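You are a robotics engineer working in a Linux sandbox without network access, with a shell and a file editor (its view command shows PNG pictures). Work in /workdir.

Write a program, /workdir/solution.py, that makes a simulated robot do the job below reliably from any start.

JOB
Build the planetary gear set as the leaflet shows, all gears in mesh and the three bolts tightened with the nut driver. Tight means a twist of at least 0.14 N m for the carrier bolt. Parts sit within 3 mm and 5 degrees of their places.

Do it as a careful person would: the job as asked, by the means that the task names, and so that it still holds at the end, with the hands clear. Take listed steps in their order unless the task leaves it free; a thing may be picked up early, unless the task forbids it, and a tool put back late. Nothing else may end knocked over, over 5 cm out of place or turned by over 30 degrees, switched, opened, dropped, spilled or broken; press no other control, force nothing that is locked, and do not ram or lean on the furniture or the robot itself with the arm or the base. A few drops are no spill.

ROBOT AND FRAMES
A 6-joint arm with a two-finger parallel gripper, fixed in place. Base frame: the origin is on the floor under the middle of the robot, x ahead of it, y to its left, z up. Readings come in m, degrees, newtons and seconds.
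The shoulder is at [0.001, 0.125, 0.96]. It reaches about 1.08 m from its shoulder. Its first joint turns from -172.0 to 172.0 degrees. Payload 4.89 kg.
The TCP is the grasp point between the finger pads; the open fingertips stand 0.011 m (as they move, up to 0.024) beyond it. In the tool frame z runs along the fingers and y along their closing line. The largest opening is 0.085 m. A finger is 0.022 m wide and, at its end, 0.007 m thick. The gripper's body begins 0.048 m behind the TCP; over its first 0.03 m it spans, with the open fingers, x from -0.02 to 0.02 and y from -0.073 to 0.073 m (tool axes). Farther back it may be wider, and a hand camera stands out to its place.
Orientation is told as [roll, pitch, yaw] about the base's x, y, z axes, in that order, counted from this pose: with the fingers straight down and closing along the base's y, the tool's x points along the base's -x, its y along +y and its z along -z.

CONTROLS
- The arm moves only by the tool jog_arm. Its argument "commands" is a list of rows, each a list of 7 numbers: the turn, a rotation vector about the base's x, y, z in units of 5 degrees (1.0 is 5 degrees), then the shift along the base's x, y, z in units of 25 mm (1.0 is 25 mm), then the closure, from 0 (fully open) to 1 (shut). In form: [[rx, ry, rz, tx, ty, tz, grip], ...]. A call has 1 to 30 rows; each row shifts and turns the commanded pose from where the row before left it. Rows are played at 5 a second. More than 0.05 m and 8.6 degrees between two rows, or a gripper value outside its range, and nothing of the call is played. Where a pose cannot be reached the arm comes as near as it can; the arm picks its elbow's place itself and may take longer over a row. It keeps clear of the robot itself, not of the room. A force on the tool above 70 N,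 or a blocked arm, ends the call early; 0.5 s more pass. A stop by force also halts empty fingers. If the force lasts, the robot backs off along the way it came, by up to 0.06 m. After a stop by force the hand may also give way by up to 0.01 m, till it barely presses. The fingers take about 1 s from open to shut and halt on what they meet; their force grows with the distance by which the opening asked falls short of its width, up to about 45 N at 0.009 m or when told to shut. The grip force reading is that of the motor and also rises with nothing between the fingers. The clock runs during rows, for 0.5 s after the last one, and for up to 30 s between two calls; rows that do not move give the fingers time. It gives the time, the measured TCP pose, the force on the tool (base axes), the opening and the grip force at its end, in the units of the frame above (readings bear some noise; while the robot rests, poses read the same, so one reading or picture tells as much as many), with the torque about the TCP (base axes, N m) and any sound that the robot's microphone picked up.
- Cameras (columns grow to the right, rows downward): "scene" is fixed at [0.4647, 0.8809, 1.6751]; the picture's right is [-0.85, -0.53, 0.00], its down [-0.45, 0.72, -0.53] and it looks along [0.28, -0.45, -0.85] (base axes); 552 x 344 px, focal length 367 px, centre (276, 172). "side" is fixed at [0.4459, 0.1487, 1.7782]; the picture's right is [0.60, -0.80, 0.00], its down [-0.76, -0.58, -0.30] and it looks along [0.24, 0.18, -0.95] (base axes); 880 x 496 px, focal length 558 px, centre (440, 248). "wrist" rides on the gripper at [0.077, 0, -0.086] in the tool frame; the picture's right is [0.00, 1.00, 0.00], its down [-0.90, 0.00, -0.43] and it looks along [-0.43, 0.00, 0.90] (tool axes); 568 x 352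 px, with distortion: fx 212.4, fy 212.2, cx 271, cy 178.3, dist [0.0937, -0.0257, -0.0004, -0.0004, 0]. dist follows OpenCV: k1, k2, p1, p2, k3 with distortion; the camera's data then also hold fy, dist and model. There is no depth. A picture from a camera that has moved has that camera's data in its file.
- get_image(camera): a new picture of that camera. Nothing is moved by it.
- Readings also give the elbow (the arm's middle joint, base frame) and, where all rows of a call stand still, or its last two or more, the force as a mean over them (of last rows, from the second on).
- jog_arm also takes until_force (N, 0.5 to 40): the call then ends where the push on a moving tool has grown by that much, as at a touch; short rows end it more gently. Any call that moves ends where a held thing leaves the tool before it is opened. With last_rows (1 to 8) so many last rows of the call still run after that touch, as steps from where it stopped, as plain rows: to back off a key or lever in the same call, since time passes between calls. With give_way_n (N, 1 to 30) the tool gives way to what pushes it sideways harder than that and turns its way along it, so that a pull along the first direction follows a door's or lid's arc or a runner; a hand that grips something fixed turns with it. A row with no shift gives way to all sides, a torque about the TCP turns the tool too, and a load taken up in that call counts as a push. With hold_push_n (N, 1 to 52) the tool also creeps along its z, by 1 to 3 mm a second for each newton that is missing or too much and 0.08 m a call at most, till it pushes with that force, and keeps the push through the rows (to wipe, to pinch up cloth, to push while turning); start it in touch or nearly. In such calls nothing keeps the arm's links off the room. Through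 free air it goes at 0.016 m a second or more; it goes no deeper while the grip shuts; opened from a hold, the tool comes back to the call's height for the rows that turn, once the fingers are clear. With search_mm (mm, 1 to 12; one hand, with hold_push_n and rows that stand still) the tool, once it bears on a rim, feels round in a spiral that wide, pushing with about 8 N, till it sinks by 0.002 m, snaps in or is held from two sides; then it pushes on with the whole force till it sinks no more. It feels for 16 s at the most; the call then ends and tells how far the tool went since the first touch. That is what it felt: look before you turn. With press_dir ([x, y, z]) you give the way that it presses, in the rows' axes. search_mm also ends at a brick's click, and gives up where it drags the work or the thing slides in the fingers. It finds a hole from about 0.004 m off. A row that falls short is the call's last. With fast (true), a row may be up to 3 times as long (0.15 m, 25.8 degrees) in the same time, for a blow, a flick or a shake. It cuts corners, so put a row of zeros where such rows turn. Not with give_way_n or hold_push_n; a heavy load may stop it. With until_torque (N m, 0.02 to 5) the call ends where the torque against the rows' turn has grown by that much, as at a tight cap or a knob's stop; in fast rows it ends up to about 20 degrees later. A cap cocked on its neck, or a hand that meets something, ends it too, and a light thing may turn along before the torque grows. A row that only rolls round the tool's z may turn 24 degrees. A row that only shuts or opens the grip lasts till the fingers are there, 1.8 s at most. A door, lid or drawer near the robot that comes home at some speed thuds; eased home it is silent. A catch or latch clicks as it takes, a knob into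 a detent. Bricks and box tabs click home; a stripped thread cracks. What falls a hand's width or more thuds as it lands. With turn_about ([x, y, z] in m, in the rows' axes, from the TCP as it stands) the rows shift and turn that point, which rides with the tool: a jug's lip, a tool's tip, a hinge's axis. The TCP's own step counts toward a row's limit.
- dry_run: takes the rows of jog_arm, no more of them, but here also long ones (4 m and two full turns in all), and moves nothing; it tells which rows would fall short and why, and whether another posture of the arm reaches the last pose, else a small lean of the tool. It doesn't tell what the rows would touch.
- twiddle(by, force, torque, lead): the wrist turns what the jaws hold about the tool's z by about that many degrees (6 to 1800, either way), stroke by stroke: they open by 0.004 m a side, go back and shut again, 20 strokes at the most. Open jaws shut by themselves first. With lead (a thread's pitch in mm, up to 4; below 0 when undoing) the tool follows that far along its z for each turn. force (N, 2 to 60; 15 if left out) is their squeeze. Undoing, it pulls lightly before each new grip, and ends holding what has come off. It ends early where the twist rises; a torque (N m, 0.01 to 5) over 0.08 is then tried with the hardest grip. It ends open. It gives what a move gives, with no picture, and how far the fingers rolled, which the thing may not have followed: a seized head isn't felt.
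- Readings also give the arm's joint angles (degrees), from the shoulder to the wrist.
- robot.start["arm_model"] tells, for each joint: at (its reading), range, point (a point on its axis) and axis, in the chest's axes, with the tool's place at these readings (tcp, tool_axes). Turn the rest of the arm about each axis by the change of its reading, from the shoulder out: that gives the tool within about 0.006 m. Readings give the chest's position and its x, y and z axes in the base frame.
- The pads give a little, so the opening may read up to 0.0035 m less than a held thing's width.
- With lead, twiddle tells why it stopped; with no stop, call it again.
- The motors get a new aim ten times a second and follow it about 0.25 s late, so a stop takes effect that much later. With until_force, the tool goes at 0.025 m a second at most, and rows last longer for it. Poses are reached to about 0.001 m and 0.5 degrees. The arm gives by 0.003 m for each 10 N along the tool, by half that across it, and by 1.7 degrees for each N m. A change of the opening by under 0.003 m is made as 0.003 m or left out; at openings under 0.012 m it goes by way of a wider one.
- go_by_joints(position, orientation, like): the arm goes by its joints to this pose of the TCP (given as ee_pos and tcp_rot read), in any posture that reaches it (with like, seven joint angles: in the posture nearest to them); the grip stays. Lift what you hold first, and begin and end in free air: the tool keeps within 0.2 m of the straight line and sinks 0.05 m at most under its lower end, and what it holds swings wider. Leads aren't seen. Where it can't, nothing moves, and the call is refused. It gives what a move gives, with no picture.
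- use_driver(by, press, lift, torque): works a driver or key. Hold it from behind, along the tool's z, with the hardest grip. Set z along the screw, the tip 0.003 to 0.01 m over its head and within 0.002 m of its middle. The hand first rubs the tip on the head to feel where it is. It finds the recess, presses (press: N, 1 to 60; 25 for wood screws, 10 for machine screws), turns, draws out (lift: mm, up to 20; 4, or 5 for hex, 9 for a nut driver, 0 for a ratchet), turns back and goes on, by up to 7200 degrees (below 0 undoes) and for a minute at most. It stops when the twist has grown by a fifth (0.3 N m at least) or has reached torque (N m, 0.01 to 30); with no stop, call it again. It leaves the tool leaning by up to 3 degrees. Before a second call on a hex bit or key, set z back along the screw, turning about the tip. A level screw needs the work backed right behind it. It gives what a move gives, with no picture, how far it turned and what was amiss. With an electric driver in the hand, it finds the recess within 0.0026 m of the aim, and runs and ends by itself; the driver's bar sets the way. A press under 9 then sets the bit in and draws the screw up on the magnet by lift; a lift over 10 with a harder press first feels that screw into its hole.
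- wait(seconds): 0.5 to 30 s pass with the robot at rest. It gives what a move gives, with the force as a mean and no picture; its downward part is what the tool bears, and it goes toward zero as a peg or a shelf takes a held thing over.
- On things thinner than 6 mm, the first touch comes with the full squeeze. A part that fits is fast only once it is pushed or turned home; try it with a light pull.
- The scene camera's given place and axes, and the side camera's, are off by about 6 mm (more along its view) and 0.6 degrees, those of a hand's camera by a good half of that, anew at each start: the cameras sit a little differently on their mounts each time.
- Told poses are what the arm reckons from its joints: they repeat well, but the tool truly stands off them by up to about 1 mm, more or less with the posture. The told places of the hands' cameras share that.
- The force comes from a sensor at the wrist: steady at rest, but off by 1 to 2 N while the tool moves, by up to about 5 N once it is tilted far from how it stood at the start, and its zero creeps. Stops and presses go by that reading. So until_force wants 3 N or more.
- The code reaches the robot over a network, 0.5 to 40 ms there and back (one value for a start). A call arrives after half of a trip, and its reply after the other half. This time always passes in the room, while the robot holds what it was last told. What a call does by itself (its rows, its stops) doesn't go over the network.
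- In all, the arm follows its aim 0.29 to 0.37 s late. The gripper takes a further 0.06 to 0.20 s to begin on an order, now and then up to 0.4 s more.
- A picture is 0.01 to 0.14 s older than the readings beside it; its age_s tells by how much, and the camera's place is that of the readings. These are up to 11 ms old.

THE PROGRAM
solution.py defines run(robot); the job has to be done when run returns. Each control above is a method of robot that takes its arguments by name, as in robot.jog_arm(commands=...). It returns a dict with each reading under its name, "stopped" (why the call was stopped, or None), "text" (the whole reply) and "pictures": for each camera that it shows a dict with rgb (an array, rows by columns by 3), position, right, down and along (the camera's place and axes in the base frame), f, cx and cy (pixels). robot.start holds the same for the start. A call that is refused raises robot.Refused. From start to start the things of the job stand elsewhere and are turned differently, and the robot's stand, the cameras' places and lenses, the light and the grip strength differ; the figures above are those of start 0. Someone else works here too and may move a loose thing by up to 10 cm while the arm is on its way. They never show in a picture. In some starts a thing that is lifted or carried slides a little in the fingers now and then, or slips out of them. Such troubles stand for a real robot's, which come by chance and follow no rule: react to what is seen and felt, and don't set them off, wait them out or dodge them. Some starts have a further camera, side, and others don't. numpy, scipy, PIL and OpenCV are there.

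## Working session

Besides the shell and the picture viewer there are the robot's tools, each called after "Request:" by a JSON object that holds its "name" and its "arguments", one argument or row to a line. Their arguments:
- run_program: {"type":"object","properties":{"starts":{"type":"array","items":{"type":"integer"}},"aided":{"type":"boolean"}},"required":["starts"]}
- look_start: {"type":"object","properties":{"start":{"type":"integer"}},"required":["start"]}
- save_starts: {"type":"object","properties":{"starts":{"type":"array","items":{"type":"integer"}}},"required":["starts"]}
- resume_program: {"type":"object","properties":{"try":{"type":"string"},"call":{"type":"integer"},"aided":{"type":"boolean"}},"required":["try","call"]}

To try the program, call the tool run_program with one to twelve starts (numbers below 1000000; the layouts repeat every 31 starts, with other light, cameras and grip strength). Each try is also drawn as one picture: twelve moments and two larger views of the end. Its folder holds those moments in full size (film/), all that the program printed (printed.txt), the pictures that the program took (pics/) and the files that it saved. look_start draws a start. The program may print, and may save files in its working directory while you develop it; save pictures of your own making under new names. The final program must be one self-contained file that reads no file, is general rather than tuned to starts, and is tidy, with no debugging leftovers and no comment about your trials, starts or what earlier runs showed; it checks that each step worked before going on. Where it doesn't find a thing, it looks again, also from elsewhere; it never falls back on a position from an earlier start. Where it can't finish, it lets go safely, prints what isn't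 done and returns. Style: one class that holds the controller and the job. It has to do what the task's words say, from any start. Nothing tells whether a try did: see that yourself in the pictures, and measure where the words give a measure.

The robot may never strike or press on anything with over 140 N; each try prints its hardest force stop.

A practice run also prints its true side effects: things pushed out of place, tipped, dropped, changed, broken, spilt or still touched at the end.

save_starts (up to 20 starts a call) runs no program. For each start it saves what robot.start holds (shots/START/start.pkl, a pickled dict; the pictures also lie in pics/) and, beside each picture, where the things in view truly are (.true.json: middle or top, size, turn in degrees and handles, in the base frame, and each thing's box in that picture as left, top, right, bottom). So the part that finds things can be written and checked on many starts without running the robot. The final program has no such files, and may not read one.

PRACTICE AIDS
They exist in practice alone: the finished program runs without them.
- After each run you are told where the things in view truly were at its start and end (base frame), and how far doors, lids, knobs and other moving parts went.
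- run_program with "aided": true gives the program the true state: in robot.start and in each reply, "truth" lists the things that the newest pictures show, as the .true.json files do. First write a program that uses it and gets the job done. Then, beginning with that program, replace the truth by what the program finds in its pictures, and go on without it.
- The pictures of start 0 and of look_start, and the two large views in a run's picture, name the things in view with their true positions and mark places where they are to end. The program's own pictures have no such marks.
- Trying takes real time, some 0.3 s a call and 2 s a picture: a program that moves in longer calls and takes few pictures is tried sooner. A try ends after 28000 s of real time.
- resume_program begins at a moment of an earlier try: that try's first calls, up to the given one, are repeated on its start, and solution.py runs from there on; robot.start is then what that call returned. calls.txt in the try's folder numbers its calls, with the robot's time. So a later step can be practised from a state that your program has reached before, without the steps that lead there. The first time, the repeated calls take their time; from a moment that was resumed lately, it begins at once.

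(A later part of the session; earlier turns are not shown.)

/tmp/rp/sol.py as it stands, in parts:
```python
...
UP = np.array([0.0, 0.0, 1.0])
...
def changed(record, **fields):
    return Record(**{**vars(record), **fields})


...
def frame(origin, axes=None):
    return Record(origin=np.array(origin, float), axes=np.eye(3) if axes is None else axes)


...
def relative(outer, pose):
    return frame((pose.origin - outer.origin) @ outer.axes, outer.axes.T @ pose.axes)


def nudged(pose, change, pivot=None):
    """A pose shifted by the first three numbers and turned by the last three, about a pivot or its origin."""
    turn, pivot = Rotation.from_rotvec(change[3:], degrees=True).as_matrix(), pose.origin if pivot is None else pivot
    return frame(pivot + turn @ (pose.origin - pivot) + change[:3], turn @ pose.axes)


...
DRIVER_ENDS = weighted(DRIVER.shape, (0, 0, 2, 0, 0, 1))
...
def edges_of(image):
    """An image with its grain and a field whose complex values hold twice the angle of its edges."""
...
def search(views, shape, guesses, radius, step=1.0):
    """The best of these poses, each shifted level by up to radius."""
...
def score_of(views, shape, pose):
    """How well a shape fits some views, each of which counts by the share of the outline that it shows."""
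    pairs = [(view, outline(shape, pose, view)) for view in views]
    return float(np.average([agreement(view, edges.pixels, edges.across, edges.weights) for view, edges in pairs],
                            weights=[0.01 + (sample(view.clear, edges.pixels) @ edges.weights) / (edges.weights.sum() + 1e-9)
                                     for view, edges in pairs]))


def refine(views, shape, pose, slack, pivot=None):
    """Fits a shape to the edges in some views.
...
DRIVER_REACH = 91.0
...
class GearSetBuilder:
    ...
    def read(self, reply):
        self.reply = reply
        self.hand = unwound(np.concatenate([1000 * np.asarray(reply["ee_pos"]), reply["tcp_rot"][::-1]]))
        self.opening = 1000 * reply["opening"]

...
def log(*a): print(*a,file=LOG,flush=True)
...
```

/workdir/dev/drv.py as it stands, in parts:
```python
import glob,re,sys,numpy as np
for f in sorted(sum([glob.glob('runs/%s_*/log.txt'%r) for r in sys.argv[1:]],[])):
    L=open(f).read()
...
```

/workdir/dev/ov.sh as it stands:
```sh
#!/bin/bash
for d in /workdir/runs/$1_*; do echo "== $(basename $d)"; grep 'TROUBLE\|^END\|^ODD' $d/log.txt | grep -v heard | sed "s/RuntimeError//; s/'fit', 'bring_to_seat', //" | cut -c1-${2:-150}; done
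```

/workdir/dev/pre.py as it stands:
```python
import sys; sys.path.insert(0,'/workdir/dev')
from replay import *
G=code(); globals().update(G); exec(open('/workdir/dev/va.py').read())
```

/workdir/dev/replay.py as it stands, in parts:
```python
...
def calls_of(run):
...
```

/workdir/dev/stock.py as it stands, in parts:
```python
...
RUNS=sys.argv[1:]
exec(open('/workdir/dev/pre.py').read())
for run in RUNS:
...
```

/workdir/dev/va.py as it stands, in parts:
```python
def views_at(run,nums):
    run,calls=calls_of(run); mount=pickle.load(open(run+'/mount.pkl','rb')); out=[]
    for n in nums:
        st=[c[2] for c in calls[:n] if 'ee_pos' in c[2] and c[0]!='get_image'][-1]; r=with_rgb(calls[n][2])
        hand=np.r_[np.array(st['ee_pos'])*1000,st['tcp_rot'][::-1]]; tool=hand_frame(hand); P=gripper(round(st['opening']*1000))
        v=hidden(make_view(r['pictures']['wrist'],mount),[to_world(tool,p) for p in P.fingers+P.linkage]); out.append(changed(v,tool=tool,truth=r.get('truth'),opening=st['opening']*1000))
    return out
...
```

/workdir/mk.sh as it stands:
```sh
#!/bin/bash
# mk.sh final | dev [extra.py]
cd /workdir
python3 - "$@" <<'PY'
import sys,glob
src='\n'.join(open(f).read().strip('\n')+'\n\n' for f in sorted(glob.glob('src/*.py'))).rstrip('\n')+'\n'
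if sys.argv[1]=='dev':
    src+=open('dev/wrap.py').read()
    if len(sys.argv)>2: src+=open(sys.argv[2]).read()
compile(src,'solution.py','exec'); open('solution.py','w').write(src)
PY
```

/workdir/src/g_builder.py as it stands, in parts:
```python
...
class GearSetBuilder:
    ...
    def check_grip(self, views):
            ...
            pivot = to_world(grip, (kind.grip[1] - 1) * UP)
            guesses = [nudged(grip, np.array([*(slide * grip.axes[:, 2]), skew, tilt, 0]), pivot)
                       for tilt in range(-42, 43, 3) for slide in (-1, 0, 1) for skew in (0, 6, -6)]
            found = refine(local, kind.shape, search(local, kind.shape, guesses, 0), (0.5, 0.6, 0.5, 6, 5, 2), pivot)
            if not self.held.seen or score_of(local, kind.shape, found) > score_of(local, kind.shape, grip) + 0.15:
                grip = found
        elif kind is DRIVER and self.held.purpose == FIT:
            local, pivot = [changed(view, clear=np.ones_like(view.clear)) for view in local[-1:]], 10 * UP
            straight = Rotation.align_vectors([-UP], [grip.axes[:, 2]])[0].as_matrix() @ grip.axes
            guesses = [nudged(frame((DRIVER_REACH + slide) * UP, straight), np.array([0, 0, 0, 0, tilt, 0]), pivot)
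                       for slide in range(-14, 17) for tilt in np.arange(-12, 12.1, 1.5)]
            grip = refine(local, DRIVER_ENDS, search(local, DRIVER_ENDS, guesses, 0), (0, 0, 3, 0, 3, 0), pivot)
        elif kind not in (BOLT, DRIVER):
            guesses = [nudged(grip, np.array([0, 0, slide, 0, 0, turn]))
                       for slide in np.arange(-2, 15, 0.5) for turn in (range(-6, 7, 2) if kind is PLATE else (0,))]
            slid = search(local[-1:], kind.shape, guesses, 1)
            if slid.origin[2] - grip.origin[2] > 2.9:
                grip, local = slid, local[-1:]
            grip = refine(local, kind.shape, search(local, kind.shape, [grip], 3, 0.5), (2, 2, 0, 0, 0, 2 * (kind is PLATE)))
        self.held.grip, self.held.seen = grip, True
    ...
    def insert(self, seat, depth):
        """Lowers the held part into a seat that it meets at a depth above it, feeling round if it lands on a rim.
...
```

View /tmp/o.png

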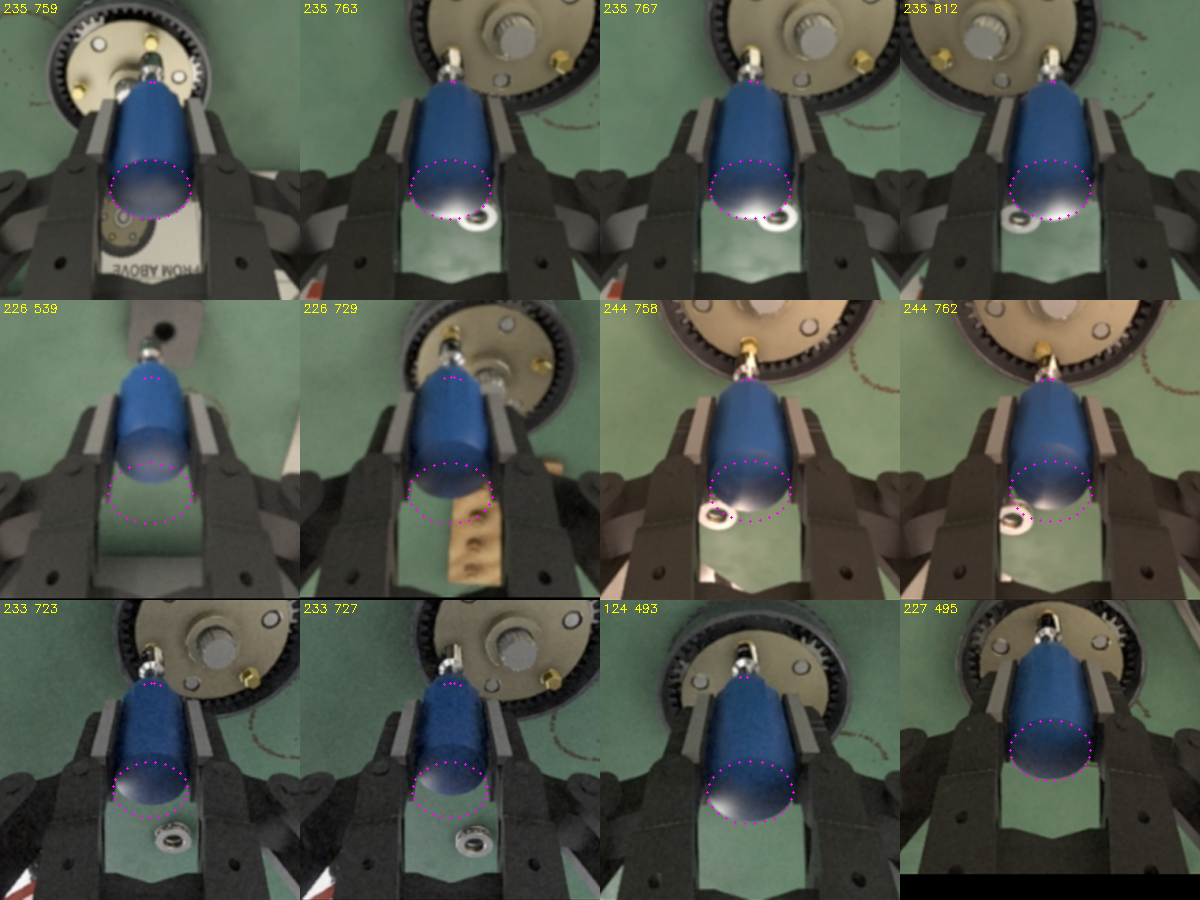

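```bash
cd /workdir && cat > /tmp/t.py <<'E'
exec(open('/workdir/dev/pre.py').read())
import re
def fit(local,shape,prev=None):
    pivot=10*UP; straight=np.diag([1,-1,-1.])
    guesses=[nudged(frame((DRIVER_REACH+s)*UP,straight),np.array([0,0,0,0,t,0]),pivot) for s in range(-14,17) for t in np.arange(-12,12.1,1.5)]
    g=refine(local,shape,search(local,shape,guesses,0),(0,0,3,0,3,0),pivot); return g.origin[0],g.origin[2],score_of(local,shape,g)
for run in sys.argv[1:]:
    A=[int(n) for n,a in re.findall(r'GRIP #(\d+) nut driver \[(.*?)\]',open(calls_of(run)[0]+'/log.txt').read()) if float(a.split()[2])>70]
    R={k:[] for k in 'ABC'}
    for v in views_at(run,A):
        l=changed(v,eye=relative(v.tool,frame(v.eye)).origin,axes=v.axes@v.tool.axes,clear=np.ones_like(v.clear))
        R['A'].append(fit([l],DRIVER_ENDS))
        R['B'].append(fit([changed(l,**edges_of(np.dstack([25*v.light,100*v.red,60*v.blue])))],DRIVER_ENDS))
        b=cv2.GaussianBlur(np.dstack([25*v.light,100*v.red,100*v.blue]),(0,0),1.2)
        R['C'].append(fit([changed(l,**edges_of(b))],DRIVER_ENDS))
    for k,r in R.items():
        r=np.array(r); print(run[-3:],k,'%.2f'%np.median(r[:,2]),'x',' '.join('%.0f'%x for x in r[:,0]),'| z',' '.join('%.0f'%(x-90) for x in r[:,1]))
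E
(python3 /tmp/t.py 036_start235 036_start244 032_start124 > /tmp/a.txt 2>&1 & python3 /tmp/t.py 036_start233 036_start222 032_start226 > /tmp/b.txt 2>&1; wait); cat /tmp/a.txt /tmp/b.txt | sed 's/-0 /0 /g'
```

```text
235 A 0.49 x -1 -1 -1 -1 -1 -1 -1 14 -1 -2 16 18 -1 0 -1 0 -1 0 -2 -1 16 -2 0 -1 0 | z 1 1 1 1 1 1 1 -3 1 1 -4 -5 0 1 1 0 0 0 0 0 -7 0 1 1 0
235 B 0.54 x 1 -4 -2 -4 -2 -3 -4 0 0 -3 -3 -15 -2 -2 -2 1 -2 -18 -3 -3 -3 -3 1 1 1 | z 2 0 1 0 0 0 0 1 1 0 0 -4 0 0 0 1 0 -6 0 0 0 0 1 1 1
235 C 0.56 x 1 5 6 -2 -1 -2 6 0 0 -3 -1 12 -2 -1 -2 5 -1 -1 -1 -2 -1 -1 1 0 0 | z 2 2 2 1 1 1 1 1 1 0 1 -3 0 0 0 1 0 0 0 0 0 0 1 1 1
244 A 0.53 x 1 1 2 0 2 1 2 2 3 3 2 2 2 1 -5 -9 -9 -9 -9 0 -1 -1 0 -1 0 0 0 0 0 | z 5 5 5 5 5 5 5 5 4 5 4 4 5 4 4 4 4 4 4 1 1 0 0 0 0 0 0 0 0
244 B 0.64 x 1 1 2 1 3 0 2 2 3 3 0 2 1 2 -5 -9 -9 -9 -8 0 0 -2 2 0 3 -1 -1 1 1 | z 5 5 5 5 5 5 5 5 4 5 4 4 5 4 4 4 4 4 5 1 1 0 1 0 0 0 0 0 1
244 C 0.66 x 1 1 2 1 2 0 2 2 2 3 2 2 1 2 -5 -9 -9 -9 -8 0 4 0 0 -1 0 0 1 0 1 | z 5 5 5 5 5 5 5 5 4 5 5 4 5 5 4 4 4 4 5 1 1 1 0 0 0 0 0 0 1
124 A 0.51 x -1 -1 -2 -1 -1 -2 7 -1 -2 -2 -2 -2 -2 -2 -2 -3 -3 -3 -3 -3 -2 -3 -1 -1 -1 -2 -2 -2 -3 -3 -3 -3 0 0 0 1 0 -1 -1 -1 0 0 | z 2 1 1 2 1 1 2 1 1 3 3 3 3 3 3 3 4 3 3 3 3 3 1 1 1 1 1 1 1 1 1 1 2 1 1 1 1 1 1 0 3 3
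124 B 0.52 x 0 -4 -1 6 -1 5 5 0 -3 -1 -4 -2 0 -9 -2 -2 -1 -2 -2 -2 -16 -2 0 -1 0 -1 -1 -1 -4 -2 -2 -3 0 1 0 2 0 -2 -2 0 1 3 | z 2 1 2 2 1 2 2 2 1 4 3 3 4 2 3 4 4 4 4 4 0 3 1 2 2 2 1 1 1 2 1 1 2 2 1 1 1 1 1 1 4 4
124 C 0.59 x 0 -1 -1 6 -1 -1 5 0 6 5 5 -1 -1 -2 -2 1 -2 -2 -4 -2 -1 -2 0 -1 -1 -2 -1 -2 -3 -2 -2 -3 0 2 1 6 8 5 6 3 0 3 | z 2 2 2 2 2 2 2 2 2 4 4 3 4 3 3 4 4 4 3 4 4 3 1 1 1 1 1 1 1 2 1 1 2 2 1 1 2 2 1 1 4 4
233 A 0.53 x 0 4 1 1 2 3 3 3 -1 -1 -1 6 0 3 -1 0 0 0 0 0 -1 3 0 5 -1 0 0 0 2 3 0 3 3 1 1 1 1 | z 6 6 10 10 10 10 10 11 2 2 2 2 2 3 2 1 3 3 7 7 7 8 7 8 7 7 7 7 7 8 7 8 8 7 7 7 7
233 B 0.57 x 1 3 2 2 2 2 2 3 0 -1 -1 0 1 2 1 0 7 -2 1 2 -2 2 1 -1 5 5 2 4 2 2 1 2 2 1 2 3 2 | z 6 6 10 10 10 10 10 10 2 2 2 2 2 2 2 1 3 3 7 7 7 8 8 7 7 8 7 8 7 7 7 7 7 7 7 7 7
233 C 0.62 x 1 4 2 2 2 3 3 5 0 -2 -1 -1 6 1 4 6 7 4 4 4 3 3 3 -1 5 5 2 5 3 4 2 4 4 4 4 4 3 | z 6 6 10 10 10 10 10 10 2 2 2 2 2 2 2 2 3 4 8 7 8 8 8 8 7 7 7 8 8 7 7 7 7 7 7 7 7
222 A 0.60 x 2 3 4 4 4 4 4 3 2 1 0 1 1 1 4 3 3 4 4 4 3 3 1 1 0 1 1 0 | z 5 5 4 4 4 4 3 4 3 3 3 3 3 2 2 2 2 2 1 1 1 1 1 1 1 1 1 1
222 B 0.66 x 2 4 4 5 4 4 4 2 2 2 1 1 1 1 4 4 2 4 4 4 4 3 1 1 0 0 0 0 | z 5 5 4 4 4 4 3 3 4 3 3 3 3 3 2 2 2 2 1 1 1 1 1 1 1 1 1 1
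222 C 0.66 x 2 4 4 5 4 4 4 3 3 1 1 1 1 1 4 3 3 4 4 4 3 3 1 1 1 1 1 4 | z 5 5 4 4 4 4 3 3 3 3 3 3 3 3 2 2 2 2 1 1 1 1 1 1 1 1 1 1
226 A 0.52 x -3 -3 -3 -2 -1 -2 -2 -3 -2 -3 -3 -1 -3 -2 -2 -2 -2 -2 -3 -2 -2 -3 -4 -3 -3 -3 -2 -1 -2 -2 -2 | z 16 16 16 16 3 2 2 2 3 7 7 7 7 7 7 7 7 7 7 7 7 6 7 6 7 7 9 10 9 11 11
226 B 0.51 x 4 -3 5 -1 0 -3 -4 8 5 5 3 -1 -3 -4 0 -1 -4 -2 4 -2 -2 6 6 -6 -2 5 -1 0 -1 -2 -1 | z 16 17 16 16 3 2 2 3 4 8 8 7 8 8 8 7 7 7 8 7 7 7 7 6 7 7 9 10 9 11 11
226 C 0.55 x 4 5 4 5 0 -2 4 7 6 6 4 -1 2 8 6 4 5 3 5 -2 2 5 6 -3 5 6 5 1 4 -1 2 | z 16 16 16 16 3 2 3 3 4 7 8 7 8 8 7 8 8 7 7 7 7 7 7 7 7 7 9 10 9 11 11
```

```bash
cd /workdir && cat > /tmp/t.py <<'E'
exec(open('/workdir/dev/pre.py').read())
import re
def fit(local,grip,T):
    pivot=10*UP
    guesses=[nudged(grip,np.array([*(-s*grip.axes[:,2]),0,t,0]),pivot) for s in range(-4,17) for t in np.arange(-T,T+.1,1.5)]
    return refine(local,DRIVER_ENDS,search(local,DRIVER_ENDS,guesses,0),(0,0,3,0,3,0),pivot)
for run in sys.argv[1:]:
    L=open(calls_of(run)[0]+'/log.txt').read()
    A=[int(n) for n,a in re.findall(r'GRIP #(\d+) nut driver \[(.*?)\]',L) if float(a.split()[2])>70]
    P=[int(n) for n in re.findall(r'PICK #(\d+) nut driver fit',L)]
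    V=views_at(run,A)
    for T in (3,4.5):
        r=[]; last=0
        for n,v in zip(A,V):
            if any(last<p<n for p in P): g=frame(91*UP,np.diag([1,-1,-1.]))
            last=n
            l=changed(v,eye=relative(v.tool,frame(v.eye)).origin,axes=v.axes@v.tool.axes,clear=np.ones_like(v.clear))
            g=fit([l],g,T); r.append(g.origin)
        r=np.array(r); print(run[-3:],T,'x',' '.join('%.0f'%x for x in r[:,0]),'| z',' '.join('%.0f'%(x-90) for x in r[:,2]))
E
(python3 /tmp/t.py 036_start235 036_start244 032_start124 > /tmp/a.txt 2>&1 & python3 /tmp/t.py 036_start233 036_start222 032_start226 > /tmp/b.txt 2>&1; wait); cat /tmp/a.txt /tmp/b.txt | sed 's/-0 /0 /g'
```

```text
235 3 x -1 -1 -1 -1 -1 -1 -1 -1 -1 -2 -1 -2 -1 0 -1 0 -1 0 -1 -1 -1 -2 0 -1 -1 | z 1 1 1 1 1 1 1 1 1 1 1 1 0 1 1 0 0 0 0 0 0 0 1 1 0
235 4.5 x -1 -1 -1 -1 -1 -1 -1 -1 -1 -2 -1 -2 -1 0 -1 0 -1 0 -1 -1 -1 -2 0 -1 -1 | z 1 1 1 1 1 1 1 1 1 1 1 1 0 1 1 0 0 0 0 0 0 0 1 1 0
244 3 x 1 1 1 0 2 0 2 1 2 2 1 1 1 0 -6 -10 -9 -10 -10 0 -1 -1 0 -1 0 0 0 0 0 | z 5 5 5 5 5 5 5 5 4 5 4 4 5 4 4 4 4 4 4 1 1 0 0 0 0 0 0 0 0
244 4.5 x 1 1 1 0 2 0 2 1 2 2 1 1 1 0 -6 -10 -9 -10 -10 0 -1 -1 0 -1 0 0 0 0 0 | z 5 5 5 5 5 5 5 5 4 5 4 4 5 4 4 4 4 4 4 1 1 0 0 0 0 0 0 0 0
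124 3 x -1 -1 -2 -1 -1 -2 -2 -1 -2 -2 -2 -2 -2 -2 -2 -3 -3 -3 -3 -3 -3 -3 -1 -1 -1 -2 -2 -2 -3 -3 -3 -3 -1 0 0 1 0 -1 -1 -1 -1 0 | z 2 1 2 2 1 1 2 1 1 3 3 3 3 3 3 3 4 3 3 3 3 3 1 1 1 1 1 1 1 1 1 1 2 2 1 1 1 1 1 1 3 3
124 4.5 x -1 -1 -2 -1 -1 -2 -2 -1 -2 -2 -2 -2 -2 -2 -2 -3 -3 -3 -3 -3 -3 -3 -1 -1 -1 -2 -2 -2 -3 -3 -3 -3 -1 0 0 8 8 -1 -2 -1 -1 -1 | z 2 1 2 2 1 1 2 1 1 3 3 3 3 3 3 3 4 3 3 3 3 3 1 1 1 1 1 1 1 1 1 1 2 2 1 1 2 1 1 1 3 3
233 3 x 0 4 1 2 2 2 3 2 -1 -1 -1 6 0 -1 -1 6 6 6 4 5 4 2 0 0 -1 0 0 0 3 1 1 3 3 1 0 1 1 | z 6 6 10 10 10 10 10 10 2 2 2 2 2 1 2 2 3 4 8 7 7 7 7 7 7 7 7 7 8 7 7 7 8 7 7 7 7
233 4.5 x 0 4 1 2 2 2 3 2 -1 -1 -1 6 0 -1 -1 6 0 0 0 5 -1 1 0 0 -1 -1 0 0 3 0 0 3 1 1 0 1 0 | z 6 6 10 10 10 10 10 10 2 2 2 2 2 1 2 2 3 3 7 8 7 7 7 8 7 7 7 7 8 7 7 8 7 7 7 7 7
222 3 x 2 3 4 4 4 4 4 3 2 1 0 0 0 0 4 3 3 4 3 3 3 2 1 0 0 0 0 -1 | z 5 5 4 4 4 4 3 4 4 3 3 3 3 3 2 2 2 2 1 1 1 2 1 1 1 1 1 1
222 4.5 x 2 3 4 4 4 4 4 3 2 1 0 0 0 0 4 3 3 4 3 3 3 2 1 0 0 0 0 -1 | z 5 5 4 4 4 4 3 4 4 3 3 3 3 3 2 2 2 2 1 1 1 2 1 1 1 1 1 1
226 3 x -2 -2 -2 -2 -1 -2 -2 -3 -2 -3 -3 -1 -3 -2 -3 -2 -2 -2 -3 -2 -2 -2 -3 -2 -3 -3 -2 -1 -2 -2 -2 | z 16 16 16 16 3 2 2 2 3 7 7 7 7 7 7 7 7 7 7 7 7 6 7 6 7 6 9 10 9 11 11
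226 4.5 x -2 -2 -2 -2 -1 -2 -2 -3 -2 -3 -3 -1 -3 -2 -3 -2 -2 -2 -3 -2 -2 -2 -3 -2 -3 -3 -2 -1 -2 -2 -2 | z 16 16 16 16 3 2 2 2 3 7 7 7 7 7 7 7 7 7 7 7 7 6 7 6 7 6 9 10 9 11 11
```

```bash
cd /workdir && python3 - <<'E'
import sys
sys.path.insert(0,'dev'); from ed import *
p='src/g_builder.py'
sub(p,'''            straight = Rotation.align_vectors([-UP], [grip.axes[:, 2]])[0].as_matrix() @ grip.axes
            guesses = [nudged(frame((DRIVER_REACH + slide) * UP, straight), np.array([0, 0, 0, 0, tilt, 0]), pivot)
                       for slide in range(-14, 17) for tilt in np.arange(-12, 12.1, 1.5)]
''','''            guesses = [nudged(grip, np.array([*(-slide * grip.axes[:, 2]), 0, tilt, 0]), pivot)
                       for slide in range(-6, 18) for tilt in np.arange(-3, 3.1, 1.5)]
''')
E
./mk.sh dev; rm -rf runs/03[3-57-9]_*/pics runs/04*/pics; df -h . | tail -1; cat src/a_geometry.py
```

```text
/dev/vda        252G  8.3G   73G  11% /
"""Builds the planetary gear set of the leaflet with a six-joint arm and its wrist camera.

Lengths are in millimetres and angles in degrees.  A hand pose is the array
[x, y, z, yaw, pitch, roll] of the TCP; a positive pitch lifts the camera over the fingers.
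A part's pose is its origin, in the middle of its underside, and its axes.
"""
import contextlib
import functools
import itertools
from types import SimpleNamespace as Record

import cv2
import numpy as np
from scipy import ndimage, optimize
from scipy.spatial.transform import Rotation

ORIGIN = np.zeros(3)
UP = np.array([0.0, 0.0, 1.0])
YAW = np.array([0.0, 0.0, 0.0, 1.0, 0.0, 0.0])
FINGERS_DOWN = np.diag([-1.0, 1.0, -1.0])
NOMINAL_BENCH_HEIGHT = 740.0


# ---------------------------------------------------------------- geometry

def changed(record, **fields):
    return Record(**{**vars(record), **fields})


def wrap(angle, period=360.0):
    return (angle + period / 2) % period - period / 2


def heading(angle):
    """Level unit vectors at these angles about the vertical."""
    angle = np.radians(angle)
    return np.stack([np.cos(angle), np.sin(angle), np.zeros_like(angle)], axis=-1)


def bearing(vector):
    return np.degrees(np.arctan2(vector[..., 1], vector[..., 0]))


def unit(vector):
    return vector / np.maximum(np.linalg.norm(vector, axis=-1, keepdims=True), 1e-9)


def level_gap(first, second):
    return np.linalg.norm(np.asarray(first)[..., :2] - np.asarray(second)[..., :2], axis=-1)


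def turned(yaw=0.0, pitch=0.0, roll=0.0):
    return Rotation.from_euler("xyz", [roll, pitch, yaw], degrees=True).as_matrix()


def frame(origin, axes=None):
    return Record(origin=np.array(origin, float), axes=np.eye(3) if axes is None else axes)


def hand_frame(hand):
    return frame(hand[:3], turned(*hand[3:]) @ FINGERS_DOWN)


def to_world(pose, points):
    return np.asarray(points, float) @ pose.axes.T + pose.origin


def compose(outer, inner):
    return frame(to_world(outer, inner.origin), outer.axes @ inner.axes)


def relative(outer, pose):
    return frame((pose.origin - outer.origin) @ outer.axes, outer.axes.T @ pose.axes)


def nudged(pose, change, pivot=None):
    """A pose shifted by the first three numbers and turned by the last three, about a pivot or its origin."""
    turn, pivot = Rotation.from_rotvec(change[3:], degrees=True).as_matrix(), pose.origin if pivot is None else pivot
    return frame(pivot + turn @ (pose.origin - pivot) + change[:3], turn @ pose.axes)


def spin_of(pose):
    return float(bearing(pose.axes[:, 0]))


def lean_of(pose):
    return float(np.degrees(np.arccos(np.clip(pose.axes[2, 2], -1, 1))))


def corners(xs, ys, zs):
    return np.array(list(itertools.product(xs, ys, zs)), float)


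def circle(radius, z=0.0, count=24):
    return radius * heading(np.arange(count) * 360.0 / count) + z * UP
```

Request:
{"name": "run_program", "arguments": {
  "starts": [310,311,312,323,324,327,329,330],
  "aided": true
}}

```text
start 310: the program ran to its end; ended at 1226 s after 605 calls; force stops 0; side effects: none; picture: runs/051_start310/film.png
truly, at the start (base frame, m): planet carrier middle [0.804, 0.344, 0.757], turned -111.0 degrees; bronze thrust washer middle [0.738, 0.633, 0.759], turned -100.0 degrees; bronze thrust washer middle [0.73, 0.585, 0.759], turned -100.0 degrees; bronze thrust washer middle [0.721, 0.538, 0.759], turned -100.0 degrees; bronze thrust washer middle [0.712, 0.491, 0.759], turned -100.0 degrees; needle bearing middle [0.572, 0.698, 0.749], turned 82.0 degrees; planet gear middle [0.546, 0.06, 0.749], turned 40.0 degrees; needle bearing middle [0.771, 0.722, 0.749], turned 52.0 degrees; planet gear middle [0.682, 0.162, 0.749], turned 177.0 degrees; needle bearing middle [0.646, 0.334, 0.749], turned 68.0 degrees; planet gear middle [0.558, -0.008, 0.749], turned -2.0 degrees; sun gear middle [0.612, 0.404, 0.768], turned 177.0 degrees; ring gear middle [0.791, 0.108, 0.756], turned -176.0 degrees; carrier plate middle [0.873, 0.687, 0.75], turned 52.0 degrees; thrust bearing middle [0.646, 0.236, 0.745], turned -107.0 degrees; carrier bolt middle [0.712, 0.806, 0.747], turned 50.0 degrees
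truly, at the end (base frame, m): planet carrier middle [0.803, 0.344, 0.757], turned -111.0 degrees; bronze thrust washer middle [0.789, 0.305, 0.751], turned -83.0 degrees; bronze thrust washer middle [0.777, 0.376, 0.751], turned -173.0 degrees; bronze thrust washer middle [0.844, 0.35, 0.751], turned -120.0 degrees; bronze thrust washer middle [0.803, 0.344, 0.751], turned -103.0 degrees; needle bearing middle [0.778, 0.376, 0.761], turned 72.0 degrees; planet gear middle [0.844, 0.35, 0.761], turned 83.0 degrees; needle bearing middle [0.788, 0.306, 0.761], turned 46.0 degrees; planet gear middle [0.788, 0.305, 0.761], turned 177.0 degrees; needle bearing middle [0.844, 0.35, 0.761], turned 26.0 degrees; planet gear middle [0.778, 0.375, 0.761], turned 12.0 degrees; sun gear middle [0.804, 0.344, 0.78], turned 167.0 degrees; ring gear middle [0.803, 0.344, 0.766], turned 167.0 degrees; carrier plate middle [0.873, 0.687, 0.75], turned 52.0 degrees; thrust bearing middle [0.646, 0.236, 0.745], turned -107.0 degrees; carrier bolt middle [0.712, 0.806, 0.747], turned 50.0 degrees
Stopped because there is no carrier plate in sight that the fingers can take. Not done: fit a carrier plate; fit a bolt; fit a bolt; fit a bolt; tighten a bolt; tighten a bolt; tighten a bolt; put the nut driver back; fit a thrust bearing.

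start 311: the program ran to its end; ended at 1521 s after 743 calls; force stops 0; side effects: none; picture: runs/051_start311/film.png
truly, at the start (base frame, m): planet carrier middle [0.68, 0.369, 0.757], turned -82.0 degrees; bronze thrust washer middle [0.668, 0.652, 0.759], turned -90.0 degrees; bronze thrust washer middle [0.668, 0.604, 0.759], turned -90.0 degrees; bronze thrust washer middle [0.668, 0.556, 0.759], turned -90.0 degrees; bronze thrust washer middle [0.668, 0.508, 0.759], turned -90.0 degrees; needle bearing middle [0.859, 0.46, 0.749], turned 10.0 degrees; planet gear middle [0.538, 0.217, 0.749], turned 134.0 degrees; needle bearing middle [0.881, 0.603, 0.749], turned 169.0 degrees; planet gear middle [0.551, 0.125, 0.749], turned -77.0 degrees; needle bearing middle [0.622, 0.252, 0.749], turned 137.0 degrees; planet gear middle [0.638, 0.198, 0.749], turned 170.0 degrees; sun gear middle [0.54, 0.553, 0.768], turned 19.0 degrees; ring gear middle [0.751, 0.162, 0.756], turned -89.0 degrees; carrier plate middle [0.783, 0.597, 0.75], turned 15.0 degrees; thrust bearing middle [0.801, -0.017, 0.745], turned -142.0 degrees; carrier bolt middle [0.557, 0.417, 0.747], turned 88.0 degrees
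truly, at the end (base frame, m): planet carrier middle [0.68, 0.369, 0.757], turned -82.0 degrees; bronze thrust washer middle [0.686, 0.328, 0.751], turned -101.0 degrees; bronze thrust washer middle [0.641, 0.384, 0.751], turned -137.0 degrees; bronze thrust washer middle [0.712, 0.395, 0.751], turned -138.0 degrees; bronze thrust washer middle [0.68, 0.369, 0.751], turned -138.0 degrees; needle bearing middle [0.642, 0.384, 0.761], turned -9.0 degrees; planet gear middle [0.642, 0.384, 0.761], turned 87.0 degrees; needle bearing middle [0.686, 0.328, 0.761], turned 135.0 degrees; planet gear middle [0.713, 0.394, 0.761], turned -58.0 degrees; needle bearing middle [0.712, 0.394, 0.761], turned 80.0 degrees; planet gear middle [0.686, 0.328, 0.761], turned 135.0 degrees; sun gear middle [0.68, 0.369, 0.78], turned -2.0 degrees; ring gear middle [0.681, 0.368, 0.766], turned -22.0 degrees; carrier plate middle [0.68, 0.369, 0.781], turned 38.0 degrees; thrust bearing middle [0.681, 0.368, 0.796], turned -124.0 degrees; carrier bolt middle [0.674, 0.41, 0.773], turned -97.0 degrees
The gear set is built and its bolts are tight.

start 312: the program ran to its end; ended at 1383 s after 703 calls; force stops 0; side effects: none; picture: runs/051_start312/film.png
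truly, at the start (base frame, m): planet carrier middle [0.67, 0.254, 0.757], turned 95.0 degrees; bronze thrust washer middle [0.698, 0.538, 0.759], turned -95.0 degrees; bronze thrust washer middle [0.694, 0.49, 0.759], turned -95.0 degrees; bronze thrust washer middle [0.69, 0.442, 0.759], turned -95.0 degrees; bronze thrust washer middle [0.685, 0.394, 0.759], turned -95.0 degrees; needle bearing middle [0.545, 0.499, 0.749], turned -78.0 degrees; planet gear middle [0.567, 0.115, 0.749], turned -10.0 degrees; needle bearing middle [0.581, 0.645, 0.749], turned -39.0 degrees; planet gear middle [0.866, 0.22, 0.749], turned -179.0 degrees; needle bearing middle [0.537, 0.254, 0.749], turned 140.0 degrees; planet gear middle [0.576, -0.145, 0.749], turned 84.0 degrees; sun gear middle [0.828, 0.333, 0.768], turned -174.0 degrees; ring gear middle [0.789, 0.036, 0.756], turned -25.0 degrees; carrier plate middle [0.83, 0.549, 0.75], turned -80.0 degrees; thrust bearing middle [0.626, 0.021, 0.745], turned 116.0 degrees; carrier bolt middle [0.535, 0.395, 0.747], turned -141.0 degrees
truly, at the end (base frame, m): planet carrier middle [0.671, 0.254, 0.757], turned 95.0 degrees; bronze thrust washer middle [0.708, 0.236, 0.751], turned -175.0 degrees; bronze thrust washer middle [0.637, 0.23, 0.751], turned -113.0 degrees; bronze thrust washer middle [0.667, 0.295, 0.751], turned -81.0 degrees; bronze thrust washer middle [0.671, 0.253, 0.751], turned 149.0 degrees; needle bearing middle [0.637, 0.23, 0.761], turned -113.0 degrees; planet gear middle [0.668, 0.294, 0.761], turned -50.0 degrees; needle bearing middle [0.708, 0.236, 0.761], turned -86.0 degrees; planet gear middle [0.708, 0.236, 0.761], turned 141.0 degrees; needle bearing middle [0.668, 0.295, 0.761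], turned 98.0 degrees; planet gear middle [0.637, 0.23, 0.761], turned -170.0 degrees; sun gear middle [0.671, 0.254, 0.78], turned -165.0 degrees; ring gear middle [0.671, 0.253, 0.766], turned -11.0 degrees; carrier plate middle [0.671, 0.253, 0.781], turned -25.0 degrees; thrust bearing middle [0.671, 0.253, 0.796], turned 132.0 degrees; carrier bolt middle [0.674, 0.212, 0.773], turned -65.0 degrees
The gear set is built and its bolts are tight.

start 323: the program ran to its end; ended at 1249 s after 630 calls; force stops 0; side effects: none; picture: runs/051_start323/film.png
truly, at the start (base frame, m): planet carrier middle [0.848, 0.143, 0.757], turned -169.0 degrees; bronze thrust washer middle [0.71, 0.409, 0.759], turned -88.0 degrees; bronze thrust washer middle [0.712, 0.361, 0.759], turned -88.0 degrees; bronze thrust washer middle [0.713, 0.313, 0.759], turned -88.0 degrees; bronze thrust washer middle [0.715, 0.265, 0.759], turned -88.0 degrees; needle bearing middle [0.814, 0.404, 0.749], turned -49.0 degrees; planet gear middle [0.658, 0.002, 0.749], turned -101.0 degrees; needle bearing middle [0.574, 0.236, 0.749], turned 113.0 degrees; planet gear middle [0.603, -0.126, 0.749], turned -137.0 degrees; needle bearing middle [0.589, 0.289, 0.749], turned -43.0 degrees; planet gear middle [0.626, -0.34, 0.749], turned 8.0 degrees; sun gear middle [0.766, -0.013, 0.768], turned 55.0 degrees; ring gear middle [0.833, -0.148, 0.756], turned -85.0 degrees; carrier plate middle [0.9, 0.306, 0.75], turned -80.0 degrees; thrust bearing middle [0.731, -0.298, 0.745], turned -112.0 degrees; carrier bolt middle [0.872, 0.401, 0.747], turned 33.0 degrees
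truly, at the end (base frame, m): planet carrier middle [0.849, 0.143, 0.757], turned -169.0 degrees; bronze thrust washer middle [0.876, 0.112, 0.751], turned -22.0 degrees; bronze thrust washer middle [0.808, 0.135, 0.751], turned -155.0 degrees; bronze thrust washer middle [0.862, 0.182, 0.751], turned -97.0 degrees; bronze thrust washer middle [0.849, 0.143, 0.751], turned -105.0 degrees; needle bearing middle [0.876, 0.112, 0.761], turned -98.0 degrees; planet gear middle [0.808, 0.135, 0.761], turned -25.0 degrees; needle bearing middle [0.862, 0.182, 0.761], turned 134.0 degrees; planet gear middle [0.862, 0.182, 0.761], turned -169.0 degrees; needle bearing middle [0.808, 0.135, 0.761], turned -77.0 degrees; planet gear middle [0.876, 0.112, 0.761], turned 48.0 degrees; sun gear middle [0.849, 0.142, 0.78], turned 70.0 degrees; ring gear middle [0.849, 0.143, 0.766], turned -71.0 degrees; carrier plate middle [0.849, 0.143, 0.781], turned -49.0 degrees; thrust bearing middle [0.849, 0.143, 0.796], turned -96.0 degrees; carrier bolt middle [0.89, 0.151, 0.773], turned 121.0 degrees
The gear set is built and its bolts are tight.

start 324: the program ran to its end; ended at 1224 s after 634 calls; force stops 0; side effects: none; picture: runs/051_start324/film.png
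truly, at the start (base frame, m): planet carrier middle [0.674, 0.384, 0.757], turned -2.0 degrees; bronze thrust washer middle [0.618, 0.702, 0.759], turned -90.0 degrees; bronze thrust washer middle [0.618, 0.654, 0.759], turned -90.0 degrees; bronze thrust washer middle [0.618, 0.606, 0.759], turned -90.0 degrees; bronze thrust washer middle [0.618, 0.558, 0.759], turned -90.0 degrees; needle bearing middle [0.551, 0.485, 0.749], turned -81.0 degrees; planet gear middle [0.558, 0.1, 0.749], turned 14.0 degrees; needle bearing middle [0.746, 0.535, 0.749], turned 158.0 degrees; planet gear middle [0.549, -0.013, 0.749], turned -135.0 degrees; needle bearing middle [0.48, 0.585, 0.749], turned -36.0 degrees; planet gear middle [0.517, 0.312, 0.749], turned 3.0 degrees; sun gear middle [0.525, 0.8, 0.768], turned -155.0 degrees; ring gear middle [0.699, 0.175, 0.756], turned -76.0 degrees; carrier plate middle [0.729, 0.725, 0.75], turned 163.0 degrees; thrust bearing middle [0.55, 0.232, 0.745], turned 161.0 degrees; carrier bolt middle [0.51, 0.573, 0.746], turned 4.0 degrees
truly, at the end (base frame, m): planet carrier middle [0.675, 0.385, 0.757], turned -1.0 degrees; bronze thrust washer middle [0.653, 0.35, 0.751], turned 32.0 degrees; bronze thrust washer middle [0.655, 0.421, 0.751], turned -53.0 degrees; bronze thrust washer middle [0.716, 0.384, 0.751], turned -112.0 degrees; bronze thrust washer middle [0.674, 0.385, 0.751], turned -119.0 degrees; needle bearing middle [0.716, 0.384, 0.761], turned -102.0 degrees; planet gear middle [0.655, 0.421, 0.761], turned -3.0 degrees; needle bearing middle [0.653, 0.35, 0.761], turned 150.0 degrees; planet gear middle [0.716, 0.384, 0.761], turned -73.0 degrees; needle bearing middle [0.655, 0.421, 0.761], turned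 7.0 degrees; planet gear middle [0.653, 0.35, 0.761], turned 21.0 degrees; sun gear middle [0.674, 0.385, 0.78], turned -161.0 degrees; ring gear middle [0.675, 0.386, 0.766], turned -114.0 degrees; carrier plate middle [0.675, 0.385, 0.781], turned 119.0 degrees; thrust bearing middle [0.674, 0.386, 0.796], turned 170.0 degrees; carrier bolt middle [0.633, 0.386, 0.773], turned -79.0 degrees
The gear set is built and its bolts are tight.

start 327: the program ran to its end; ended at 1231 s after 627 calls; force stops 0; side effects: none; picture: runs/051_start327/film.png
truly, at the start (base frame, m): planet carrier middle [0.688, 0.382, 0.757], turned -89.0 degrees; bronze thrust washer middle [0.637, 0.732, 0.759], turned -83.0 degrees; bronze thrust washer middle [0.643, 0.684, 0.759], turned -83.0 degrees; bronze thrust washer middle [0.649, 0.636, 0.759], turned -83.0 degrees; bronze thrust washer middle [0.655, 0.589, 0.759], turned -83.0 degrees; needle bearing middle [0.754, 0.596, 0.749], turned -26.0 degrees; planet gear middle [0.599, 0.256, 0.749], turned 16.0 degrees; needle bearing middle [0.666, 0.517, 0.749], turned -178.0 degrees; planet gear middle [0.592, 0.126, 0.749], turned 100.0 degrees; needle bearing middle [0.508, 0.644, 0.749], turned -66.0 degrees; planet gear middle [0.55, 0.478, 0.749], turned -38.0 degrees; sun gear middle [0.783, 0.541, 0.768], turned -97.0 degrees; ring gear middle [0.798, 0.187, 0.756], turned 164.0 degrees; carrier plate middle [0.802, 0.707, 0.75], turned 119.0 degrees; thrust bearing middle [0.746, 0.003, 0.745], turned -107.0 degrees; carrier bolt middle [0.873, 0.421, 0.747], turned 33.0 degrees
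truly, at the end (base frame, m): planet carrier middle [0.688, 0.382, 0.757], turned -89.0 degrees; bronze thrust washer middle [0.688, 0.341, 0.751], turned -122.0 degrees; bronze thrust washer middle [0.652, 0.403, 0.751], turned 167.0 degrees; bronze thrust washer middle [0.723, 0.403, 0.751], turned -94.0 degrees; bronze thrust washer middle [0.688, 0.383, 0.751], turned -151.0 degrees; needle bearing middle [0.688, 0.341, 0.761], turned -48.0 degrees; planet gear middle [0.652, 0.403, 0.761], turned 29.0 degrees; needle bearing middle [0.652, 0.403, 0.761], turned 167.0 degrees; planet gear middle [0.723, 0.404, 0.761], turned 177.0 degrees; needle bearing middle [0.723, 0.404, 0.761], turned -76.0 degrees; planet gear middle [0.688, 0.341, 0.761], turned -116.0 degrees; sun gear middle [0.688, 0.382, 0.78], turned -109.0 degrees; ring gear middle [0.687, 0.383, 0.766], turned 158.0 degrees; carrier plate middle [0.688, 0.383, 0.781], turned 151.0 degrees; thrust bearing middle [0.688, 0.382, 0.796], turned -95.0 degrees; carrier bolt middle [0.725, 0.362, 0.773], turned 129.0 degrees
The gear set is built and its bolts are tight.

start 329: the program ran to its end; ended at 1786 s after 856 calls; force stops 0; side effects: none; picture: runs/051_start329/film.png
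truly, at the start (base frame, m): planet carrier middle [0.582, 0.319, 0.757], turned -15.0 degrees; bronze thrust washer middle [0.678, 0.635, 0.759], turned -88.0 degrees; bronze thrust washer middle [0.68, 0.587, 0.759], turned -88.0 degrees; bronze thrust washer middle [0.681, 0.539, 0.759], turned -88.0 degrees; bronze thrust washer middle [0.682, 0.491, 0.759], turned -88.0 degrees; needle bearing middle [0.741, 0.642, 0.749], turned -112.0 degrees; planet gear middle [0.643, 0.162, 0.749], turned -179.0 degrees; needle bearing middle [0.524, 0.45, 0.749], turned -8.0 degrees; planet gear middle [0.72, 0.365, 0.749], turned 162.0 degrees; needle bearing middle [0.751, 0.486, 0.749], turned -101.0 degrees; planet gear middle [0.595, -0.049, 0.749], turned -87.0 degrees; sun gear middle [0.872, 0.359, 0.768], turned 93.0 degrees; ring gear middle [0.762, 0.131, 0.756], turned 9.0 degrees; carrier plate middle [0.841, 0.59, 0.75], turned 23.0 degrees; thrust bearing middle [0.589, 0.057, 0.745], turned -111.0 degrees; carrier bolt middle [0.535, 0.576, 0.747], turned -124.0 degrees
truly, at the end (base frame, m): planet carrier middle [0.565, 0.321, 0.757], turned -12.0 degrees; bronze thrust washer middle [0.606, 0.312, 0.751], turned 133.0 degrees; bronze thrust washer middle [0.538, 0.29, 0.751], turned -110.0 degrees; bronze thrust washer middle [0.552, 0.36, 0.751], turned -2.0 degrees; bronze thrust washer middle [0.566, 0.321, 0.751], turned -126.0 degrees; needle bearing middle [0.606, 0.312, 0.761], turned -127.0 degrees; planet gear middle [0.538, 0.291, 0.761], turned -89.0 degrees; needle bearing middle [0.553, 0.36, 0.761], turned -68.0 degrees; planet gear middle [0.606, 0.312, 0.761], turned 176.0 degrees; needle bearing middle [0.538, 0.291, 0.761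], turned -115.0 degrees; planet gear middle [0.553, 0.36, 0.761], turned 8.0 degrees; sun gear middle [0.566, 0.321, 0.78], turned 90.0 degrees; ring gear middle [0.565, 0.321, 0.766], turned 46.0 degrees; carrier plate middle [0.566, 0.321, 0.781], turned -12.0 degrees; thrust bearing middle [0.566, 0.321, 0.796], turned -92.0 degrees; carrier bolt middle [0.594, 0.352, 0.773], turned -151.0 degrees
The gear set is built and its bolts are tight.

start 330: the program ran to its end; ended at 1314 s after 646 calls; force stops 0; side effects: none; picture: runs/051_start330/film.png
truly, at the start (base frame, m): planet carrier middle [0.799, 0.274, 0.757], turned -14.0 degrees; bronze thrust washer middle [0.662, 0.57, 0.759], turned -95.0 degrees; bronze thrust washer middle [0.658, 0.522, 0.759], turned -95.0 degrees; bronze thrust washer middle [0.654, 0.474, 0.759], turned -95.0 degrees; bronze thrust washer middle [0.65, 0.426, 0.759], turned -95.0 degrees; needle bearing middle [0.914, 0.47, 0.749], turned 125.0 degrees; planet gear middle [0.745, -0.07, 0.749], turned 169.0 degrees; needle bearing middle [0.521, 0.314, 0.749], turned 6.0 degrees; planet gear middle [0.59, 0.022, 0.749], turned 12.0 degrees; needle bearing middle [0.876, 0.623, 0.749], turned 72.0 degrees; planet gear middle [0.624, 0.24, 0.749], turned -139.0 degrees; sun gear middle [0.521, 0.574, 0.768], turned 176.0 degrees; ring gear middle [0.834, 0.082, 0.756], turned -76.0 degrees; carrier plate middle [0.795, 0.462, 0.75], turned 65.0 degrees; thrust bearing middle [0.657, -0.103, 0.745], turned -156.0 degrees; carrier bolt middle [0.795, 0.637, 0.747], turned 34.0 degrees
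truly, at the end (base frame, m): planet carrier middle [0.799, 0.275, 0.757], turned -14.0 degrees; bronze thrust washer middle [0.838, 0.265, 0.751], turned -136.0 degrees; bronze thrust washer middle [0.77, 0.245, 0.751], turned -126.0 degrees; bronze thrust washer middle [0.787, 0.314, 0.751], turned -66.0 degrees; bronze thrust washer middle [0.799, 0.275, 0.751], turned -125.0 degrees; needle bearing middle [0.771, 0.245, 0.761], turned 129.0 degrees; planet gear middle [0.839, 0.265, 0.761], turned -134.0 degrees; needle bearing middle [0.788, 0.315, 0.761], turned -12.0 degrees; planet gear middle [0.787, 0.314, 0.761], turned 59.0 degrees; needle bearing middle [0.839, 0.265, 0.761], turned 49.0 degrees; planet gear middle [0.77, 0.245, 0.761], turned -180.0 degrees; sun gear middle [0.799, 0.275, 0.78], turned 146.0 degrees; ring gear middle [0.799, 0.274, 0.766], turned -51.0 degrees; carrier plate middle [0.799, 0.275, 0.781], turned 106.0 degrees; thrust bearing middle [0.799, 0.275, 0.796], turned -124.0 degrees; carrier bolt middle [0.828, 0.305, 0.773], turned 85.0 degrees
The gear set is built and its bolts are tight.
```

```bash
cd /workdir && bash dev/ov.sh 051 2>&1 | head -120; wc -l src/*
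```

```text
== 051_start310
TROUBLE #302 ('there is no carrier plate in sight that the fingers can take') in ['take']
TROUBLE #334 ('there is no carrier plate in sight that the fingers can take') in ['take']
TROUBLE #366 ('there is no carrier plate in sight that the fingers can take') in ['take']
TROUBLE #401 ('there is no carrier plate in sight that the fingers can take') in ['take']
TROUBLE #433 ('there is no carrier plate in sight that the fingers can take') in ['take']
TROUBLE #470 ('there is no carrier plate in sight that the fingers can take') in ['take']
TROUBLE #503 ('there is no carrier plate in sight that the fingers can take') in ['take']
TROUBLE #535 ('there is no carrier plate in sight that the fingers can take') in ['take']
TROUBLE #570 ('there is no carrier plate in sight that the fingers can take') in ['take']
TROUBLE #602 ('there is no carrier plate in sight that the fingers can take') in ['take']
END real 1487s cpu 398s mem 365
== 051_start311
TROUBLE #163 ('the fingers missed the needle bearing') in ['take', 'pick', 'pick']
TROUBLE #548 ('the nut driver slipped out of the fingers') in ['tighten', 'aim_driver', 'views_over', 'look_from', 'travel', 'follow', 'play']
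END real 2855s cpu 230s mem 365
== 051_start312
TROUBLE #559 ('the nut driver has shifted in the fingers') in ['tighten']
END real 2730s cpu 188s mem 366
== 051_start323
END real 2478s cpu 162s mem 359
== 051_start324
END real 2504s cpu 232s mem 348
== 051_start327
END real 2413s cpu 158s mem 337
== 051_start329
TROUBLE #121 ('the needle bearing is not where it was seen') in ['take', 'approach', 'measure', 'measure']
TROUBLE #236 ('the planet gear slipped out of the fingers') in ['views_over', 'look_from', 'travel', 'follow', 'play']
TROUBLE #364 ('the ring gear slipped out of the fingers') in ['views_over', 'look_from', 'travel', 'follow', 'play']
TROUBLE #416 ('the ring gear slipped out of the fingers') in ['views_over', 'look_from', 'travel', 'follow', 'play']
END real 3082s cpu 337s mem 353
== 051_start330
END real 2558s cpu 171s mem 364
   95 src/a_geometry.py
  150 src/b_parts.py
  222 src/c_vision.py
  296 src/d_survey.py
  184 src/e_robot.py
  102 src/f_grasps.py
  762 src/g_builder.py
 1811 total
```

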